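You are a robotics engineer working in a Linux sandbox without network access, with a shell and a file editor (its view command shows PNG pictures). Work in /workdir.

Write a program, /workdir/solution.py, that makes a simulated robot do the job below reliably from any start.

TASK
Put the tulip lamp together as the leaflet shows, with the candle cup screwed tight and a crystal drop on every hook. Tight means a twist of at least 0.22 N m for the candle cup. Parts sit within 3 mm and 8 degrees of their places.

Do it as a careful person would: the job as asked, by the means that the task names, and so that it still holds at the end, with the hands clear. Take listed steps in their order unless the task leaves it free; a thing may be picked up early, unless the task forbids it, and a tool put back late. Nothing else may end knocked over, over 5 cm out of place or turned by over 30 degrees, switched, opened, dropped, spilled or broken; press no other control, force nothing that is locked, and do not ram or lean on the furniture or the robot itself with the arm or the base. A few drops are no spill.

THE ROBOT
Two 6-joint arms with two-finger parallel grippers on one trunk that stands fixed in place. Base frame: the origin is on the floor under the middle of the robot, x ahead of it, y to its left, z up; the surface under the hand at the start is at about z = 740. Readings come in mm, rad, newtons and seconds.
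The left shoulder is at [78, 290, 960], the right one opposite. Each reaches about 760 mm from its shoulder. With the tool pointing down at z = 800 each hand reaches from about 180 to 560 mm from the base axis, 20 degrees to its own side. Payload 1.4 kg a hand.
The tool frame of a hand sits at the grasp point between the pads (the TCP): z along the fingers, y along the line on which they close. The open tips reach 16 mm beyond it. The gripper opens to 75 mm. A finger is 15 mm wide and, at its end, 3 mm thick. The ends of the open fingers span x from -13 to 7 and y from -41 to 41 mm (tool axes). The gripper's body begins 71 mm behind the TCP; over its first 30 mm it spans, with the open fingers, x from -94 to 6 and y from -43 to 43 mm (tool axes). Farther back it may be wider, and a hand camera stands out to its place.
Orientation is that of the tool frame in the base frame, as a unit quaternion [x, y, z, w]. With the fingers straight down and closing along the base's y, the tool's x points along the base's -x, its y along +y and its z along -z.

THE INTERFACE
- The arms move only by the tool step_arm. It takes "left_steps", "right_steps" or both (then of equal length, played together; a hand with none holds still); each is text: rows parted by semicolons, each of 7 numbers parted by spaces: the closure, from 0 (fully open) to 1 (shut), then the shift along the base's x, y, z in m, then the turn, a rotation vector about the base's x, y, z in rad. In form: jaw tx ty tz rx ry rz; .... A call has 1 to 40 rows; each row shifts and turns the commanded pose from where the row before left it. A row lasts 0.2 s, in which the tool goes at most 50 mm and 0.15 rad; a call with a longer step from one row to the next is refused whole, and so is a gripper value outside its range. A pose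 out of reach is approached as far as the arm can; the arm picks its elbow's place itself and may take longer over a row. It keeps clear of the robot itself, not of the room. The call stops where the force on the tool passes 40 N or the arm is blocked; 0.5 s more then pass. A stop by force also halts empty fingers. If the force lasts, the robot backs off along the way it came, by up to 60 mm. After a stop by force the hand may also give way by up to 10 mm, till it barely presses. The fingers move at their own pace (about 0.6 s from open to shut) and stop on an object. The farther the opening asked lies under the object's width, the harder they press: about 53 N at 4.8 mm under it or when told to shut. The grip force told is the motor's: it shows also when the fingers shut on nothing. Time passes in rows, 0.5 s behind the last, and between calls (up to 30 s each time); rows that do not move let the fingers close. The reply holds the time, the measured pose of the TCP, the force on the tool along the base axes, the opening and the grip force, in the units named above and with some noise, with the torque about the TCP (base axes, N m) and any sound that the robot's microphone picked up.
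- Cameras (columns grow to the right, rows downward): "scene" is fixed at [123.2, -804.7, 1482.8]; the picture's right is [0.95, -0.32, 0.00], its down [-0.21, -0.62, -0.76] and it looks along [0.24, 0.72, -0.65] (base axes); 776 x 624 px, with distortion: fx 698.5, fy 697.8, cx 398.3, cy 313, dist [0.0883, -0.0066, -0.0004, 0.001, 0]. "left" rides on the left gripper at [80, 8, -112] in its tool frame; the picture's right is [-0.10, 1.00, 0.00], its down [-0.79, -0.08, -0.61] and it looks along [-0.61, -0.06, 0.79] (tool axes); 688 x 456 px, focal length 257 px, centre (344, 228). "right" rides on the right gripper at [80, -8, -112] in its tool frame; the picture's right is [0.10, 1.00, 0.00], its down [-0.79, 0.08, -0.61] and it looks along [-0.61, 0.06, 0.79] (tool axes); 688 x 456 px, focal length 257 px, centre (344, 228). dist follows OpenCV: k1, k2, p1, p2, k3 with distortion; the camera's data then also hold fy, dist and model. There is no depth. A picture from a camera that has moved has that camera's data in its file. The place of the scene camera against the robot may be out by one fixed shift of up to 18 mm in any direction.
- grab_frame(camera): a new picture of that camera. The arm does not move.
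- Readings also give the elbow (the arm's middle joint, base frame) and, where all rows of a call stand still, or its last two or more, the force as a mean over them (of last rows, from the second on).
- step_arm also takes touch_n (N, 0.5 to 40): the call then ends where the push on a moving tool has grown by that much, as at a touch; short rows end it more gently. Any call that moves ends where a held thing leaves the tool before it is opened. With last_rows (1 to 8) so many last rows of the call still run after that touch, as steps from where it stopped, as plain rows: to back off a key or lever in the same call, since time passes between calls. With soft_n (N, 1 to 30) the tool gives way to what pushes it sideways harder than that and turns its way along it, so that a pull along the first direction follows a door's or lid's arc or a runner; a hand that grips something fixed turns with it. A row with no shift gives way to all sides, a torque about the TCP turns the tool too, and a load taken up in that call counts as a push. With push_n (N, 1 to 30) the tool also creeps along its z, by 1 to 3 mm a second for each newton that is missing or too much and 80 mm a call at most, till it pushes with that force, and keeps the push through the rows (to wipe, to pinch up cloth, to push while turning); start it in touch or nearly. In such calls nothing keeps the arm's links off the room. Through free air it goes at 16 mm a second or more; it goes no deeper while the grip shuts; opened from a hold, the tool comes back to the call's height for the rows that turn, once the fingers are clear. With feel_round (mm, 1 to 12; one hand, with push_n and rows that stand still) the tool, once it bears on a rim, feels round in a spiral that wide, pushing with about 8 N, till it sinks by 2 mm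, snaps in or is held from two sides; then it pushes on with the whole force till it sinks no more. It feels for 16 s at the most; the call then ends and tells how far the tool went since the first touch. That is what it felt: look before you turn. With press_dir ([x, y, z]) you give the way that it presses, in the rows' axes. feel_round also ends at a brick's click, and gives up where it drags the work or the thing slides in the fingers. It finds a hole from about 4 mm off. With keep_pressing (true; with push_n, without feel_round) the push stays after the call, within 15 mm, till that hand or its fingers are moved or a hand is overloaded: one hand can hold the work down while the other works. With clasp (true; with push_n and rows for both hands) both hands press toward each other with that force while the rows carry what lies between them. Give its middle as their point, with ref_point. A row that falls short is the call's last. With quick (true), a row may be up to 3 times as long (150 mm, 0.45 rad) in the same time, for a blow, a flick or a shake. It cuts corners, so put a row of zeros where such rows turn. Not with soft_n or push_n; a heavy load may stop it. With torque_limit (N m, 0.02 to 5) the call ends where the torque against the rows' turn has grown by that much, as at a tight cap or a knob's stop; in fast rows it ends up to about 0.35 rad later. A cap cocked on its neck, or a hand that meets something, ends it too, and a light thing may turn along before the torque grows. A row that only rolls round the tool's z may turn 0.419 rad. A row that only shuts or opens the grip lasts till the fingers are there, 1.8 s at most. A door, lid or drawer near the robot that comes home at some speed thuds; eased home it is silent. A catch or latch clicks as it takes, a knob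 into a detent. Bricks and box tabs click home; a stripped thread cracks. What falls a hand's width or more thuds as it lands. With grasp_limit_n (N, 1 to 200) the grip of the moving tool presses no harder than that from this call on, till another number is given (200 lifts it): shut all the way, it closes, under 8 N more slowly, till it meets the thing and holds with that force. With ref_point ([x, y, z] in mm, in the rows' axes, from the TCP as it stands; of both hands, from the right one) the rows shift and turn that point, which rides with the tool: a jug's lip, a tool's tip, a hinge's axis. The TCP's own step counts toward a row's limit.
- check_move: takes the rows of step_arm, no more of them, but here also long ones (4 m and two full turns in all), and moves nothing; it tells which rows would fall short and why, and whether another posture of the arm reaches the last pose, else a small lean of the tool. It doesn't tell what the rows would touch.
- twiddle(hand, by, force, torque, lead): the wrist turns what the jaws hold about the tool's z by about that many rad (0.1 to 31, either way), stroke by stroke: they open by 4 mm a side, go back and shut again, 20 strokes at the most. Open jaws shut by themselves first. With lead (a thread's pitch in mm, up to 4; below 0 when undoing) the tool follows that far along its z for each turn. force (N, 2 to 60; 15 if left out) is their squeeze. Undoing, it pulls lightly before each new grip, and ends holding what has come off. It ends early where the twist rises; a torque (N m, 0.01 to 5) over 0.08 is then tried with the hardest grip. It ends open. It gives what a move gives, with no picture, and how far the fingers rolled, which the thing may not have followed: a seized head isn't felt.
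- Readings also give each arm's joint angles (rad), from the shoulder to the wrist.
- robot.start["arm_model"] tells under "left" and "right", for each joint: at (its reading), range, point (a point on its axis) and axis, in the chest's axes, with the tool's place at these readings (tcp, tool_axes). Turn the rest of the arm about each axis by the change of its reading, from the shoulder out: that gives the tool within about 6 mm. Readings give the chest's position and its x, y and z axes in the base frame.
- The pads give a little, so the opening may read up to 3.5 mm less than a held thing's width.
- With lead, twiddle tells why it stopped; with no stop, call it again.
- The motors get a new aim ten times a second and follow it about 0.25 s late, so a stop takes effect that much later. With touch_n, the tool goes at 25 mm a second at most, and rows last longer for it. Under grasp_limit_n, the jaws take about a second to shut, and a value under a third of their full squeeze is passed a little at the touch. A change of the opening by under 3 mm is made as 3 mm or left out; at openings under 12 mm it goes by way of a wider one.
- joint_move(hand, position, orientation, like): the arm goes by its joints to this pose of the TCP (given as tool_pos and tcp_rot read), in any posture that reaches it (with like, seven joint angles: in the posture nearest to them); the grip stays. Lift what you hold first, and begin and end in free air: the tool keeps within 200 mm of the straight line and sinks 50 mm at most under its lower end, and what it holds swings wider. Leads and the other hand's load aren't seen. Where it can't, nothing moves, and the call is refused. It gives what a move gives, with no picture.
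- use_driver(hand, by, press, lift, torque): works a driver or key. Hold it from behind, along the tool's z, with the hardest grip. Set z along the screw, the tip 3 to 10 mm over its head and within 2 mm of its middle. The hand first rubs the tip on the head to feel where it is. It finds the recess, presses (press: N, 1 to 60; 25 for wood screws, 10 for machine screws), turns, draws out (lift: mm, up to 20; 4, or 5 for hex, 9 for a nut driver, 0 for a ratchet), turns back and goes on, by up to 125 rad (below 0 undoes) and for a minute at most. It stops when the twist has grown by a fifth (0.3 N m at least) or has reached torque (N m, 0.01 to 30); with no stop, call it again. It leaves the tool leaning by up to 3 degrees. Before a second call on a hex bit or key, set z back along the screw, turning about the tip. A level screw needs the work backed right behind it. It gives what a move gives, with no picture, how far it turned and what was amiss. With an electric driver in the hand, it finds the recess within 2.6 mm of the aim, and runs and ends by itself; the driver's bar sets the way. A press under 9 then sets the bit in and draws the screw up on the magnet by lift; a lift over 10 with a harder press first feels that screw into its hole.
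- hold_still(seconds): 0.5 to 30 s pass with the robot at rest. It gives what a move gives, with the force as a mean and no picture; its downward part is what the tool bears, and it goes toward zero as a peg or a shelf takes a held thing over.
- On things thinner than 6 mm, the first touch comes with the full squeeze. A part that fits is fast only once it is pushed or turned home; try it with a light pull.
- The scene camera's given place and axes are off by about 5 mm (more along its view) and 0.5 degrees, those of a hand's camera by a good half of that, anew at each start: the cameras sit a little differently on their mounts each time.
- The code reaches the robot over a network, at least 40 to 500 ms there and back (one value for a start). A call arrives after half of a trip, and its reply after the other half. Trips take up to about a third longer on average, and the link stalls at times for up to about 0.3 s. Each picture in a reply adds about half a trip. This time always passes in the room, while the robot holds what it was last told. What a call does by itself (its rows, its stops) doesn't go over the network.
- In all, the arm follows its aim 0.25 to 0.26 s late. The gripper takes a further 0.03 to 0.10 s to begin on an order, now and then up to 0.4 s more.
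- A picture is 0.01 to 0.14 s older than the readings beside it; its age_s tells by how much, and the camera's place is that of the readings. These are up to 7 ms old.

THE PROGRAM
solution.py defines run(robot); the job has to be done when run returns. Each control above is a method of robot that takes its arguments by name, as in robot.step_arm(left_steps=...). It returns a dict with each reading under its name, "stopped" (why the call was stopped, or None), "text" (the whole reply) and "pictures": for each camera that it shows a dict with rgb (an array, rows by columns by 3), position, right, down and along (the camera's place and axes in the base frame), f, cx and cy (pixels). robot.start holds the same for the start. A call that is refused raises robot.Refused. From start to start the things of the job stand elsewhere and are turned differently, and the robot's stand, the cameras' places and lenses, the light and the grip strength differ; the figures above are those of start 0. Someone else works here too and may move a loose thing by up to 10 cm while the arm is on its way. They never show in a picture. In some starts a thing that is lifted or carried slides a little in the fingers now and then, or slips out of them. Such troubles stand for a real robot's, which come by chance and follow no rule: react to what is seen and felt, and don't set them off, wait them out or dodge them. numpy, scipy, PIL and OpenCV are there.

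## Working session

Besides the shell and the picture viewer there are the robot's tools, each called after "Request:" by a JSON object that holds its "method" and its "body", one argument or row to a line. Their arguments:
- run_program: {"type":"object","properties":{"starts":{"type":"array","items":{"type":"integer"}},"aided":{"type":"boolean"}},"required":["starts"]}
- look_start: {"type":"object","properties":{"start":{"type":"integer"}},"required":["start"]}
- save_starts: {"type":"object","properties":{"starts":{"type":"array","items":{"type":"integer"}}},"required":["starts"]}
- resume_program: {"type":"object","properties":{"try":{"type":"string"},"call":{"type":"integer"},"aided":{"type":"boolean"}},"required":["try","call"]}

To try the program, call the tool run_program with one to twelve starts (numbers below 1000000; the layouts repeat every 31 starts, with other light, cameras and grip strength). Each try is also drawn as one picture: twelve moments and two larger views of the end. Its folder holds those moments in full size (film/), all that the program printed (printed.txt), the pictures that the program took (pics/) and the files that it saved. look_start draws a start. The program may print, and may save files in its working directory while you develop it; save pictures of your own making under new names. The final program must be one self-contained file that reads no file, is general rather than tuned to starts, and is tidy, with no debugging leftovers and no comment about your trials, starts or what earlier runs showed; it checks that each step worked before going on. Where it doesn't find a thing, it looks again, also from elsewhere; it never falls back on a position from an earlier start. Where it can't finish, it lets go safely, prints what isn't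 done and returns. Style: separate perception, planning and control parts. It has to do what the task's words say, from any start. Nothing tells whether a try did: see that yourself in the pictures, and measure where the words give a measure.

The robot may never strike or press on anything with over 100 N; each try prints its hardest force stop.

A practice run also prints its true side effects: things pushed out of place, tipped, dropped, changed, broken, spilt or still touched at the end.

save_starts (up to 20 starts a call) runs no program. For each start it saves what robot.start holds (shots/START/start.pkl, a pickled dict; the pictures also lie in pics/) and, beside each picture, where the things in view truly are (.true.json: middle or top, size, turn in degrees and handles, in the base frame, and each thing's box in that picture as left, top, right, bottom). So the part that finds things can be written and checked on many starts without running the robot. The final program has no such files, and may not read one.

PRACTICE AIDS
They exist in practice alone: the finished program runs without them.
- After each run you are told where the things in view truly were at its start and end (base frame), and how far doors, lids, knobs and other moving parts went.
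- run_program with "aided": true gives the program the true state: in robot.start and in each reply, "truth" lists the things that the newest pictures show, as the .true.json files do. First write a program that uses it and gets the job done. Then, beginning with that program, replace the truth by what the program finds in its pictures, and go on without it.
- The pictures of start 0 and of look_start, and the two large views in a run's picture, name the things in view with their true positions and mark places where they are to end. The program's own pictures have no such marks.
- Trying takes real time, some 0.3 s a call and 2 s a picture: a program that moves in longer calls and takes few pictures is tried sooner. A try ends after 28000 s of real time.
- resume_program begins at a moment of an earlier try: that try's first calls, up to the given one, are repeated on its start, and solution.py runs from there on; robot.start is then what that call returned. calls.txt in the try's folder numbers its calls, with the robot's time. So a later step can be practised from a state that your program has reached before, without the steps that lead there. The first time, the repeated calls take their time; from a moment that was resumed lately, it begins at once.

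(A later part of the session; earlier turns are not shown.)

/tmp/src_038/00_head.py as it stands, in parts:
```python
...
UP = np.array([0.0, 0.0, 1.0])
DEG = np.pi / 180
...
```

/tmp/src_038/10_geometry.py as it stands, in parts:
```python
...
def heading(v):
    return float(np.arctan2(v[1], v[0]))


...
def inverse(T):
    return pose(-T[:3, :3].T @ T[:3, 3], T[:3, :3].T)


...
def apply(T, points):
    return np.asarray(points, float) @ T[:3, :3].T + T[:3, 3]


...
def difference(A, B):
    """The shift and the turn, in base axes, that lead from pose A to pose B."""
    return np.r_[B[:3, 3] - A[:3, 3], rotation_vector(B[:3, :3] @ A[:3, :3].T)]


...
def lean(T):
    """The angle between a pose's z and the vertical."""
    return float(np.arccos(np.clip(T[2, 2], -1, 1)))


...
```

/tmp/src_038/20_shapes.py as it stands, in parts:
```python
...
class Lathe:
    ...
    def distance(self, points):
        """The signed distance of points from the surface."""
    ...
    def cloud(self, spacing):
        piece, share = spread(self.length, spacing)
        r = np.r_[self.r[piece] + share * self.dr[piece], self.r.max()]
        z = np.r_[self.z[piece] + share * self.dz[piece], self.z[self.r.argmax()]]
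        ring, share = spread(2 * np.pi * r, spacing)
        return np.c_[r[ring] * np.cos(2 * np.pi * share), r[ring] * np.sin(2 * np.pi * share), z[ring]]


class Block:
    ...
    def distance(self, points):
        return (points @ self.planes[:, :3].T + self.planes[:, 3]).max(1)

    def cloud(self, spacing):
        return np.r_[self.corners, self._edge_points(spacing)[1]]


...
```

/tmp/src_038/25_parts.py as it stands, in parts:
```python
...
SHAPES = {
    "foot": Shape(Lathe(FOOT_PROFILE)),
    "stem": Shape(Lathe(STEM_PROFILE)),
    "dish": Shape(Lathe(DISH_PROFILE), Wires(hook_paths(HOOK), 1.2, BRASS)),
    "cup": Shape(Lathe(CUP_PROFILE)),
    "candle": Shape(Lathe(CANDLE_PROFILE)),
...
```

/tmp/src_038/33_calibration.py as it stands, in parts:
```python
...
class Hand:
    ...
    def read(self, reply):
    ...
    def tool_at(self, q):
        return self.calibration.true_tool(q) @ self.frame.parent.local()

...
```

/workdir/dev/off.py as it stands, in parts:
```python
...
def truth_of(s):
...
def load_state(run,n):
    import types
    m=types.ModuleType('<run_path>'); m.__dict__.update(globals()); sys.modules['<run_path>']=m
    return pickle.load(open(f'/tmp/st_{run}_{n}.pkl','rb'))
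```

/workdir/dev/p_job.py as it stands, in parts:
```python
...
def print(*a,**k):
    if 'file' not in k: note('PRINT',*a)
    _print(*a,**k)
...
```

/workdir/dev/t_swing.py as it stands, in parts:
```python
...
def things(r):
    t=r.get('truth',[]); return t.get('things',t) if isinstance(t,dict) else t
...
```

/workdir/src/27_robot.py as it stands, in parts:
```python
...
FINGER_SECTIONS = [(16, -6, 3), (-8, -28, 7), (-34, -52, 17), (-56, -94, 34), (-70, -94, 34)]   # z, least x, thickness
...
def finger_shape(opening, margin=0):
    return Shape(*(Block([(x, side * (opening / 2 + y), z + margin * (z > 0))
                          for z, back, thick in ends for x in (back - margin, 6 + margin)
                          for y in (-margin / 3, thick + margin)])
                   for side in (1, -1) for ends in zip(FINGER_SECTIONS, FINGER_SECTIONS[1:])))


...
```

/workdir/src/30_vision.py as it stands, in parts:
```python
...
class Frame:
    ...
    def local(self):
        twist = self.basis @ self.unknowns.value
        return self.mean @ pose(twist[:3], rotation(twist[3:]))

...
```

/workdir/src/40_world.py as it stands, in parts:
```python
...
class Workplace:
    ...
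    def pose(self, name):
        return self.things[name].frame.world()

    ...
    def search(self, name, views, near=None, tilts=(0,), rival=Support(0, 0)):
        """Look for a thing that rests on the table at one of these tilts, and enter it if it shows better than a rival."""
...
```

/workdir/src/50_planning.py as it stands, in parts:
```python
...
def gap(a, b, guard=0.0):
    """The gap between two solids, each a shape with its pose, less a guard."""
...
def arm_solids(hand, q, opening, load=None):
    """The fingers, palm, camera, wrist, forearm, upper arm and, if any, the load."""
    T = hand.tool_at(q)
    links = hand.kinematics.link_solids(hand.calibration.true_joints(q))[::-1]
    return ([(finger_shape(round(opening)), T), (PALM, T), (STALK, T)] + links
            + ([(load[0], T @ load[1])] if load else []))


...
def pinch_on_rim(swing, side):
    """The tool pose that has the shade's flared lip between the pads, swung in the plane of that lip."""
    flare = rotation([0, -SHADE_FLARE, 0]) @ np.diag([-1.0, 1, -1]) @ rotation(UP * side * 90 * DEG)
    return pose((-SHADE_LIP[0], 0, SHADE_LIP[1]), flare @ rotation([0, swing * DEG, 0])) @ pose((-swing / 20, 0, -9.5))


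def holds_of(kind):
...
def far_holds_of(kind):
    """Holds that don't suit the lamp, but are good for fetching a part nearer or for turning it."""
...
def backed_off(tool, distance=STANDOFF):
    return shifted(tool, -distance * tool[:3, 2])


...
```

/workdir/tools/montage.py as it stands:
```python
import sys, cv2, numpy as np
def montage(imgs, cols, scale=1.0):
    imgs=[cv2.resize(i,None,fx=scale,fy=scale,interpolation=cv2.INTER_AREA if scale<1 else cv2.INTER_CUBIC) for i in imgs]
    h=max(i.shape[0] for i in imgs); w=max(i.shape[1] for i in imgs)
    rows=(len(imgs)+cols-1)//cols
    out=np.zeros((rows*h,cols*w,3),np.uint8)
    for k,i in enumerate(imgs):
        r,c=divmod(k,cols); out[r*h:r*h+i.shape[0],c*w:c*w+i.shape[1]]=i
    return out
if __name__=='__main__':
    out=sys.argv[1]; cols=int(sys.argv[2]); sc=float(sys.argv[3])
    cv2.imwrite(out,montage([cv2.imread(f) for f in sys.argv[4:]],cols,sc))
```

```bash
cd /workdir && cat dev/replay.py; grep -h "leaflet" runs/041_start154/*.txt | head -3 | cut -c1-200; python3 - <<'E'
exec(open('/workdir/dev/off.py').read())
for n,T in truth_of(30):
    if n in('leaflet','shade'): print(n,T[:3,3],heading(T[:,0])/DEG)
E
ls runs/041_start154/ | head -30
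```

```text
"replay.py RUN call...: replays a run with its own code; saves (Assembly, last views) after these calls to /tmp/st_RUN_call.pkl"
import sys,os,glob,pickle,types,cv2,tempfile
run=glob.glob('/workdir/runs/'+sys.argv[1]+'*')[0]; stops=sorted(map(int,sys.argv[2:]))
o={}; exec(open('/workdir/dev/off.py').read(),o); C={n:(name,r) for n,name,_,r in o['load_calls'](run)}
os.chdir(tempfile.mkdtemp()); G={'__name__':'<run_path>'}; exec(compile(open('/workdir/solution.py' if os.environ.get('NEW') else run+'/solution.py').read(),'solution.py','exec'),G)
snaps=sorted((int(f.split('_')[-1][:-4]),f) for f in glob.glob(run+'/snap_*.pkl')); snaps=[x for x in snaps if x[0]<stops[0]]
n0=snaps[-1][0] if snaps else min(C)
if snaps: G['RESUME']=snaps[-1][1].split('/runs/')[1]
STATE={}; VIEWS=[]
class Done(BaseException): pass
class R:
    class Refused(Exception): pass
    n=n0; start=o['with_rgb'](run,0,C[n0][1])
    def __getattr__(s,name):
        def call(**k):
            R.n+=1; assert C[R.n][0]==name,(R.n,name,C[R.n][0]); return o['with_rgb'](run,0,C[R.n][1])
        return call
def dump():
    A=STATE['A']; G['_mod'](); r=A.place.robot; A.place.robot=A.motion.robot=None
    pickle.dump((A,VIEWS[-12:]),open('/tmp/st_%s_%d.pkl'%(sys.argv[1],R.n),'wb')); A.place.robot=A.motion.robot=r
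    stops.pop(0)
    if not stops: raise Done
def view(self,*a,f=G['Workplace'].view,**k):
    v=f(self,*a,**k); VIEWS.append(v); del VIEWS[:-12]
    if R.n>=stops[0]: dump()
    return v
G['Workplace'].view=view
def steps(self,f=G['Assembly'].steps): STATE['A']=self; return f(self)
G['Assembly'].steps=steps; G['snapshot']=lambda *a:None; G['_print']=lambda *a,**k:print(*a,**k) if 'file' in k else None
if 'DROP_P' in G:
    import ast,re
    log=open(run+'/log.txt').read(); plan=ast.literal_eval(re.search(r'FALL PLAN (.*)',log).group(1))
    for m in re.finditer(r'^ *(\d+).*LETTING FALL (\w+)',log,re.M):
        if int(m.group(1))<n0: plan[m.group(2)].pop(0)
    G['_FALLS'].update(plan)
if os.environ.get('PATCH'): exec(open('/workdir/'+os.environ['PATCH']).read(),G)
try: G['run'](R()); print('ended at',R.n,open('log.txt').read()[-20000:])
except Done: print(open('log.txt').read() if os.environ.get('NEW') else 'saved')
  23    39s   12c  search leaflet True [ 832. -475.]
 126   250s   43c      search leaflet False 
 364   896s  189c      search leaflet False 
shade [725. -48. 740.] -176.0
calls.pkl
calls.txt
film
film.png
log.txt
overlays.pkl
pics
printed.txt
snap_s10_358.pkl
snap_s11_399.pkl
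snap_s12_439.pkl
snap_s13_473.pkl
snap_s1_23.pkl
snap_s2_44.pkl
snap_s3_81.pkl
snap_s4_122.pkl
snap_s5_154.pkl
snap_s6_208.pkl
snap_s7_235.pkl
snap_s8_276.pkl
snap_s9_315.pkl
solution.py
```

```bash
cd /workdir && python3 dev/replay.py 041_start154 478 482 484 489 && cat > /tmp/a.py <<'E'
exec(open('/workdir/dev/off.py').read())
A,V=load_state('041_start154',478)
P=A.place; h=P.hands[1]
print('leaflet',P.pose('leaflet')[:3,3],heading(P.pose('leaflet')[:,0])/DEG,'shade',P.pose('shade')[:3,3])
for q in (h.q,np.array([0.185, 1.244, 0.693, 0.435, 0.925, 1.894]),np.array([0.186, 1.272, 0.678, 0.463, 0.924, 1.889])):
    S=arm_solids(h,q,26)
    print([[round(gap(s,(P.things[n].shape,P.pose(n))),1) for s in S] for n in('leaflet','shade')], apply(inverse(h.tool_at(q)),P.pose('shade')[:3,3]+UP*122), h.tool_at(q)[:3,3])
for n in (482,484,489):
    A,V=load_state('041_start154',n); h=A.place.hands[1]
    print(n,difference(inverse(h.hold.tool),h.held.frame.local()))
E
python3 /tmp/a.py; sed -n 30,50p src/27_robot.py
```

```text
saved
leaflet [ 829.56 -471.48  740.  ] 5.340789031653032 shade [723.98 -45.24 740.  ]
[[np.float64(36.7), np.float64(50.4), np.float64(95.0), np.float64(114.4), np.float64(31.1), np.float64(219.1)], [np.float64(1.1), np.float64(36.2), np.float64(64.0), np.float64(100.8), np.float64(153.1), np.float64(348.7)]] [-4.92 37.5  31.46] [677.23 -58.3  870.07]
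[[np.float64(42.1), np.float64(44.2), np.float64(101.1), np.float64(109.8), np.float64(186.7), np.float64(217.2)], [np.float64(-0.6), np.float64(30.5), np.float64(61.1), np.float64(94.2), np.float64(144.2), np.float64(344.5)]] [-14.49  26.35  24.9 ] [687.41 -48.13 875.37]
[[np.float64(44.2), np.float64(39.4), np.float64(98.7), np.float64(103.6), np.float64(180.9), np.float64(215.7)], [np.float64(-2.3), np.float64(31.4), np.float64(49.9), np.float64(85.5), np.float64(137.8), np.float64(342.3)]] [-4.49 37.44 15.76] [683.26 -48.19 859.87]
482 [-11.07  -2.56   5.51  -1.7   -1.1    1.67]
484 [ -8.44 -11.29   8.8   -1.65  -1.16   1.63]
489 [ -8.86 -12.27   8.1   -1.66  -1.18   1.63]
                          for z, back, thick in ends for x in (back - margin, 6 + margin)
                          for y in (-margin / 3, thick + margin)])
                   for side in (1, -1) for ends in zip(FINGER_SECTIONS, FINGER_SECTIONS[1:])))


def finger_borders(opening):
    """The edges of the fingers that their own camera sees."""
    paths, outward = [], []
    for side in (1, -1):
        pad = side * opening / 2
        paths += [[(7.6, pad + side * y, z) for y, z in ((2.4, 10.9), (6.8, -14), (19.3, -43.9))],
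                  [(-22.7, pad, -8), (-43.2, pad, -40)]]
        outward += [(0, side, 0), (0, -side, 0)]
    return Shape(Borders(paths, outward, BLACK))


PALM = Shape(box((-94, -48, -101), (8, 48, -70)), box((-76, -33, -200), (-10, 33, -101)))
STALK = Shape(box((-10, -14, -126), (80, 14, -110)), box((66, -23, -134), (100, 23, -100)))
TRUNK = [Shape(box((-150, -430, 805), (170, 430, 850)), spacing=25.0),
         Shape(box((-110, -90, 850), (20, 90, 1600)), spacing=40.0),
         Shape(box((10, 250, 850), (110, 350, 990)), spacing=25.0),
```

```bash
cd /workdir && cat > /tmp/a.py <<'E'
exec(open('/workdir/dev/off.py').read())
sh=SHAPES['shade']
print(FINGER_SECTIONS)
def show(tool,op):
    out=[]
    for d in (30,14,7,0):
        T=backed_off(tool,d); F=finger_shape(op)
        a=F.distance(apply(inverse(T),sh.cloud),30); k=a.argmin()
        out.append('%.1f@%s'%(a[k],np.round(apply(inverse(T),sh.cloud[k])).astype(int).tolist()))
    return ' '.join(out)
for sw in (-45,-30,-15,0,15,30,45,58):
    for op in (26,18,5): print(sw,op,show(pinch_on_rim(sw,1),op))
for kind in ('foot','stem','dish','cup','candle','drop'):
    print(kind,[round(min(gap((finger_shape(round(h.opening)),backed_off(h.tool,d)),(SHAPES[kind],np.eye(4))) for d in (0,7,14)),1) for h in holds_of(kind)+far_holds_of(kind)])
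E
python3 /tmp/a.py | sed 's/np.float64//g'
```

```text
[(16, -6, 3), (-8, -28, 7), (-34, -52, 17), (-56, -94, 34), (-70, -94, 34)]
-45 26 8.6@[10, 4, 20] 8.4@[11, 5, 13] 8.4@[11, 5, 6] 8.4@[11, 5, -1]
-45 18 4.6@[10, 4, 20] 4.6@[10, 4, 4] 4.6@[10, 4, -3] 4.6@[10, 4, -10]
-45 5 4.1@[10, 4, 20] 0.1@[6, 4, 7] 0.1@[-7, -2, 11] 0.1@[-7, -2, 4]
-30 26 9.5@[16, 4, 24] 8.5@[14, 5, 17] 8.5@[14, 5, 10] 8.5@[14, 5, 3]
-30 18 9.5@[16, 4, 24] 5.2@[11, 4, 10] 5.2@[11, 4, 3] 5.2@[11, 4, -4]
-30 5 9.5@[16, 4, 24] 1.1@[-5, -1, 17] 0.1@[-5, -2, 10] 0.1@[-5, -2, 3]
-15 26 13.7@[20, 4, 29] 9.2@[14, 4, 14] 9.2@[14, 4, 7] 8.4@[-17, 5, 16]
-15 18 13.7@[20, 4, 29] 6.6@[-3, -2, 16] 6.6@[-3, -2, 9] 5.2@[-19, 4, 9]
-15 5 13.7@[20, 4, 29] 0.4@[-3, -2, 16] 0.1@[-3, -2, 9] 0.1@[-3, -2, 2]
0 26 15.9@[0, -1, 32] 9.7@[-17, 4, 18] 9.1@[-23, 4, 11] 8.4@[-17, 5, 11]
0 18 15.9@[0, -1, 32] 6.6@[0, -2, 16] 5.2@[-17, 4, 11] 4.6@[-23, 4, 4]
0 5 15.9@[0, -1, 32] 0.2@[0, -2, 16] 0.1@[0, -2, 9] 0.1@[0, -2, 2]
15 26 13.8@[-9, 0, 30] 8.6@[-20, 4, 13] 7.6@[-25, 10, 7] 3.4@[-25, 10, 0]
15 18 13.8@[-9, 0, 30] 5.2@[-14, 4, 14] 4.6@[-20, 4, 6] 2.8@[-25, 10, 0]
15 5 13.8@[-9, 0, 30] 0.4@[3, -2, 16] 0.0@[-14, 4, 7] -1.5@[-20, 4, -1]
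30 26 10.4@[-11, 4, 26] 5.0@[-21, 10, 7] 2.4@[-25, 11, -1] 1.3@[-29, 18, -7]
30 18 10.4@[-11, 4, 26] 4.6@[-16, 4, 8] 0.3@[-21, 10, 0] -1.0@[-26, 11, -7]
30 5 10.4@[-11, 4, 26] -0.5@[-11, 4, 10] -1.9@[-16, 4, 1] -2.1@[-14, 5, 3]
45 26 8.1@[-15, 10, 18] 1.3@[-23, 18, -1] -1.1@[-27, 19, -10] -4.5@[-23, 18, -15]
45 18 5.8@[-10, 4, 20] -1.6@[-19, 11, 0] -1.6@[-20, 11, -6] -2.2@[-19, 11, -14]
45 5 5.8@[-10, 4, 20] -1.9@[-10, 4, 4] -2.1@[-11, 5, 6] -3.0@[-16, 6, -4]
58 26 1.8@[-12, 11, 12] -1.8@[-16, 18, -6] -3.8@[-16, 18, -13] -5.8@[-20, 19, -23]
58 18 1.6@[-9, 10, 15] -2.2@[-12, 11, -4] -2.2@[-12, 11, -11] -4.1@[-19, 13, -13]
58 5 1.5@[-5, 3, 18] -1.9@[-5, 4, 2] -2.4@[-11, 6, -1] -3.0@[-13, 10, -19]
foot [(18.6), (18.6), (18.6), (18.6), (18.6), (18.6)]
stem [(15.0), (15.0), (15.0), (15.0), (15.0), (15.0)]
dish [(-0.7), (-0.6), (-0.2), (-0.2), (-0.4), (-1.0), (4.5), (5.4)]
cup [(10.0), (10.0), (10.0), (10.0), (10.0)]
candle [(14.0), (14.0), (14.0), (14.0), (14.0), (14.0)]
drop [(6.5), (7.0), (7.0), (7.0), (7.0), (6.5), (6.5), (6.9), (7.1), (7.1), (7.1), (7.1), (6.9), (6.9), (6.6), (7.0), (7.0), (7.0), (7.0), (6.6), (6.6), (6.7), (7.0), (7.0), (7.0), (7.0), (6.7), (6.7), (7.6), (7.6), (7.6), (7.6), (7.6), (7.6), (7.6), (7.6), (7.6), (7.6), (7.6), (7.6)]
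```

```bash
cd /workdir && cat > tools/stat_grip.py <<'E'
"stat_grip.py RUNPREFIX...: the true place of the shade in the tool frame after lifting, against the plan"
exec(open('/workdir/dev/off.py').read())
import re,subprocess
for pre in sys.argv[1:]:
  for f in sorted(glob.glob(f'/workdir/runs/{pre}*/log.txt')):
    L=open(f).read().split('\n'); run=f.split('/')[-2]
    for i,l in enumerate(L):
        m=re.search(r'approach shade (Pick\(.*?\))',l)
        if not m: continue
        out=[]
        for j in range(i+1,min(i+40,len(L))):
            if ' approach ' in L[j] or '!!' in L[j]: break
            g=re.search(r'jaws . \(0.*-> ([\d.]+)',L[j])
            if g: out.append('jaw '+g.group(1))
            g=re.search(r'look .*sh:(\d+)/.*shade\[(.*?)\] lean([\d.]+) TRUE c\[(.*?)\] z(\S+) t(\d+)',L[j])
            if g and out and len(out)<5: out.append('%s: %s%% lean %s true %s'%(L[j].split()[0],g.group(1),g.group(3),g.group(6)))
        print(run,m.group(1),' | '.join(out))
E
python3 tools/stat_grip.py 040 041 039_start6
```

```text
040_start131 Pick(left,tilt28,az-33) jaw 3.8 | 468: 69% lean 4.2 true 3 | 473: 69% lean 1.8 true 4 | 476: 65% lean 1.0 true 3 | 481: 62% lean 0.8 true 3
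040_start131 Pick(left,tilt28,az33) jaw 4.0 | 693: 70% lean 2.6 true 3 | 697: 70% lean 1.7 true 1 | 700: 63% lean 1.1 true 2 | 706: 67% lean 1.2 true 1
040_start138 Pick(left,tilt28,az-33) jaw 4.7 | 427: 69% lean 2.6 true 4 | 431: 67% lean 1.0 true 1 | 434: 66% lean 1.2 true 1 | 441: 68% lean 0.2 true 0
040_start140 Pick(right,tilt24,az0) jaw 4.8 | 414: 68% lean 4.3 true 4 | 416: 63% lean 1.1 true 1
040_start140 Pick(right,tilt28,az-33) jaw 1.4 | 444: 72% lean 3.1 true 4 | 448: 68% lean 0.3 true 0 | 451: 65% lean 0.8 true 1 | 457: 67% lean 0.1 true 1
040_start141 Pick(left,tilt28,az-33) jaw 4.5 | 498: 71% lean 2.8 true 3 | 502: 65% lean 1.2 true 0 | 505: 68% lean 1.9 true 2 | 509: 68% lean 0.5 true 1
040_start142 Pick(left,tilt28,az33) jaw 4.3 | 475: 70% lean 2.9 true 4 | 479: 65% lean 1.0 true 2 | 482: 66% lean 0.8 true 1 | 489: 66% lean 0.1 true 1
040_start144 Pick(left,tilt28,az-33) jaw 4.4 | 449: 71% lean 2.7 true 4 | 453: 66% lean 0.7 true 1 | 456: 71% lean 1.1 true 1 | 462: 72% lean 0.7 true 1
040_start146 Pick(left,tilt38,az-55) jaw 4.1 | 432: 74% lean 0.7 true 3 | 437: 68% lean 0.5 true 2 | 440: 68% lean 1.1 true 2 | 447: 66% lean 0.2 true 2
041_start149 Pick(left,tilt28,az-33) jaw 1.5 | 440: 71% lean 2.9 true 4 | 444: 67% lean 1.6 true 1 | 447: 62% lean 1.0 true 2 | 451: 67% lean 1.0 true 2
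041_start150 Pick(left,tilt28,az33) jaw 2.1 | 476: 73% lean 0.7 true 1 | 479: 65% lean 1.4 true 0 | 482: 54% lean 0.7 true 1 | 489: 54% lean 0.7 true 1
041_start151 Pick(left,tilt28,az-33) jaw 4.3 | 407: 74% lean 1.6 true 3 | 412: 70% lean 1.0 true 1 | 415: 59% lean 0.9 true 2 | 421: 66% lean 0.6 true 1
041_start152 Pick(left,tilt28,az-33) jaw 2.6 | 418: 70% lean 3.0 true 4 | 420: 66% lean 0.3 true 0
041_start152 Pick(right,tilt28,az-33) jaw 3.5 | 449: 70% lean 1.6 true 2 | 453: 68% lean 0.6 true 1 | 456: 66% lean 0.7 true 1 | 461: 65% lean 0.7 true 0
041_start153 Pick(left,tilt28,az33) jaw 4.1 | 471: 75% lean 2.3 true 3 | 475: 74% lean 2.5 true 1 | 478: 67% lean 0.6 true 2 | 483: 71% lean 0.2 true 1
041_start154 Pick(right,tilt50,az68) jaw 0.5 | 482: 76% lean 6.3 true 7 | 484: 74% lean 7.2 true 7 | 489: 36% lean 3.5 true 6
041_start176 Pick(left,tilt38,az55) jaw 4.5 | 415: 78% lean 1.0 true 4 | 419: 72% lean 1.1 true 3 | 422: 66% lean 0.8 true 2 | 426: 66% lean 0.2 true 2
039_start6 Pick(left,tilt38,az-55) jaw 3.6
039_start6 Pick(right,tilt34,az49) jaw 3.9 | 616: 32% lean 83.4 true 83
```

```bash
cd /workdir && for r in 151 152 176; do echo == $r; n=$(grep "PRINT Trouble" runs/041_start$r/log.txt | head -1 | awk '{print $1}'); awk -v n=$n '$1+0>=n-14 && $1+0<=n+8' runs/041_start$r/log.txt | grep -v nudge | sed "s/| drop . eye r5[678].*//; s/ bias.*F\[/ F[/; s/ \+[0-9]\+s \+[0-9]\+c//" | cut -c1-230; done
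```

```text
== 151
 419   trim L 0.29
 421   look LR fo:72/1751 sh:66/305 di:74/1313 cu:65/165 dr1:66/193 dr2:78/258 dr6:84/231 ho:72/93 | shade[ -0.6  -0.6 185.2] lean0.6 TRUE c[0. 1.] z182.0 t1 ft0
 424   trim L 0.46
 425   follow L miss[ 0.2  0.5 -1.5] q[-1  3  0  1  0 -2] F[-1  0 -2] 
 427   look LR fo:73/1702 sh:61/280 di:76/1318 dr1:73/211 dr2:81/252 dr6:82/238 ho:72/93 | shade[  0.7   0.8 170.1] lean1.9 TRUE c[2. 1.] z165.0 t3 ft0
 428  follow L miss[-1.9  0.8 -5.4] q[ 0 -1 18 -7  0 -2] F[2 0 1] 
 428  let_go L foot [..6]
 429   jaws L (26,) -> 26.2
 431   follow L miss[-2.8  3.  -4.6] q[-2  1  6 15  7 -6] F[-1  0 -1] 
 433  look LR fo:72/1943 sh:66/285 di:74/1264 dr1:74/192 dr2:80/248 dr6:82/225 ho:67/85 | candle[  0.2  -0.4 163.7] lean0.3 TRUE c[0. 0.] z163.0 t0 ft0 
 433  !! fit the shade doesn't sit in its place
 433 PRINT Trouble: the shade doesn't sit in its place
 433 recover shade
 433  back_out
 434   jaws L (26.2,) -> 26.2
 435   jaws R (30,) -> 29.5
 435  seek shade
 436   follow L miss[-3.5  2.4 -4. ] q[-5  3  9  3 -2 -6] F[ 0  0 -1] 
 437   follow R miss[-0.   0.8  1. ] q[ 0 -5  3 -4 -3  5] F[-2 -2  0] 
 440    search foot True [465.  68.]
 440   relocate foot True [465.  68. 740.]
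 440    search shade False 
 440   relocate shade False [467.  67. 906.]
 440   views_from [..4]
 440    park R
 441     follow R miss[ 0.5 -0.7 -1.5] q[-1  1  5 -7  0 -6] F[ 0  0 -1] 
== 152
 412     follow L miss[ 0.6 -1.5 -0.4] q[ 2  4 -3  3 -4  3] F[-2  0  0] 
 413     look L sh:70/241 | candle[  0.1  -0.2 163. ] lean0.1 TRUE c[ 0. -1.] z163.0 t0 ft0 
 414     follow L miss[3.1 0.  3. ] q[ 3 -2 -6 -4  0  5] F[ 1  1 -1] 
 415     trim L 0.44
 416    jaws L (0, 200) -> 2.6
 417    follow L miss[5.1 2.2 8.7] q[  0 -12  -8 -11   1   1] F[-1  0 -2] 
 418    look L sh:70/195 | shade[135.  441.1  24.8] lean3.0 TRUE c[131. 446.] z20.0 t4 ft0
 418   put_aside L
 418    set_down shade L
 419     follow L miss[ 1.3 -0.8  1.2] q[-1  1 -3 -2 -9 -3] F[ 1  0 -2] 
 420     look L sh:66/200 | shade[ 18.9 220.   28.8] lean0.3 TRUE c[ 18. 220.] z26.0 t0 ft0
 421     follow L miss[ 2.7 -0.6  2.6] q[-1  1 -9  1 -6  1] F[-2  0 -2] 
 422     follow L miss[-2.1 -0.2 -3.4] q[  0   1  14 -13  -1   1] F[0 1 4] 
 422     let_go L None [..6]
 423      jaws L (26,) -> 25.5
 425      follow L miss[-1.3  0.5 -0.2] q[-1 -4  6 -1  0 -2] F[1 1 0] 
 426      search leaflet False 
 426     look L sh:71/222 le:24/27 | candle[  0.1  -0.2 163. ] lean0.1 TRUE c[ 0. -1.] z163.0 t0 ft0 
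 426   !! bring the shade has to be taken anew
 426  !! fit the shade has to be taken anew
 426 PRINT Trouble: the shade has to be taken anew
 426 recover shade
 426  back_out
 427   jaws L (26,) -> 25.5
 428   jaws R (30,) -> 29.6
 428  seek shade
 429   follow L miss[-0.   0.8 -2.3] q[ 0  6  0  0  4 -1] F[0 0 0] 
 429   park R
 430    follow R miss[ 1.2 -5.4  2.9] q[-16   7 -18   5   3 -20] F[-1  0  1] 
 433    search shade True [458. 181.]
 433   relocate shade True [458. 181. 740.]
 433  seek foot
 434   follow L miss[-1.9  0.9 -0.2] q[2 0 1 7 1 3] F[ 0 -1  0] 
== 176
 381   follow R miss[-0.7 -0.6 -1.3] q[ 0  0  3  1  1 -1] F[1 0 0] 
 383    search_in_hand INHAND candle False 0.34
 383   look LR fo:56/973 sh:49/167 di:52/536 le:52/155 cu:62/426 ca:34/121 ho:48/78 | candle[  1.3   0.3 187.9] lean0.9 TRUE c[1. 0.] z187.0 t0 ft0
 384   trim R 0.28
 386    search_in_hand INHAND candle False 0.35
 386   look LR fo:56/976 sh:46/167 di:53/540 le:54/156 cu:60/424 ca:35/122 ho:41/78 | candle[  0.8   0.1 187.4] lean0.6 TRUE c[1. 0.] z187.0 t0 ft0
 386   trim R 0.33
 387   follow R miss[-0.3  0.2 -0.1] q[ 0  0  0  2 -2  2] F[-1 -1  1] 
 389    search_in_hand INHAND candle False 0.28
 389   look LR fo:53/1050 sh:45/168 di:52/631 le:55/167 cu:54/406 ca:28/79 ho:50/95 | candle[ -0.2  -0.4 171.6] lean1.6 TRUE c[1. 0.] z171.0 t2 ft0
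 390  follow R miss[-0.4  0.2 -3.1] q[ 1  7  1  0 -2 -5] F[2 1 0] 
 390  let_go R foot [..6]
 391   jaws R (48,) -> 47.9
 393   follow R miss[-0.5  0.6 -0.9] q[ 0  1  1 -1 -4  2] F[0 1 0] 
 395   search foot False 
 395  look LR fo:53/1187 sh:44/160 di:54/702 le:55/170 cu:56/361 ho:51/102 | candle[  0.5   0.2 163.4] lean0.2 TRUE c[1. 0.] z163.0 t0 ft0 
 395  !! fit the candle doesn't sit in its place
 395 PRINT Trouble: the candle doesn't sit in its place
 395 recover candle
 395  back_out
 396   jaws L (75,) -> 74.9
 397   jaws R (48,) -> 47.9
 397  seek candle
 397   park L
 398    follow L miss[ 2.1 -0.3  0.6] q[ 5 -2 -2 -6  1  3] F[ 0  1 -1] 
 399   follow R miss[3.2 0.7 3.5] q[ -5  -2 -12   4  -2  -2] F[ 0  1 -2] 
 402    search candle False 
 402   relocate candle True [454. -82. 904.]
 402  seek foot
```

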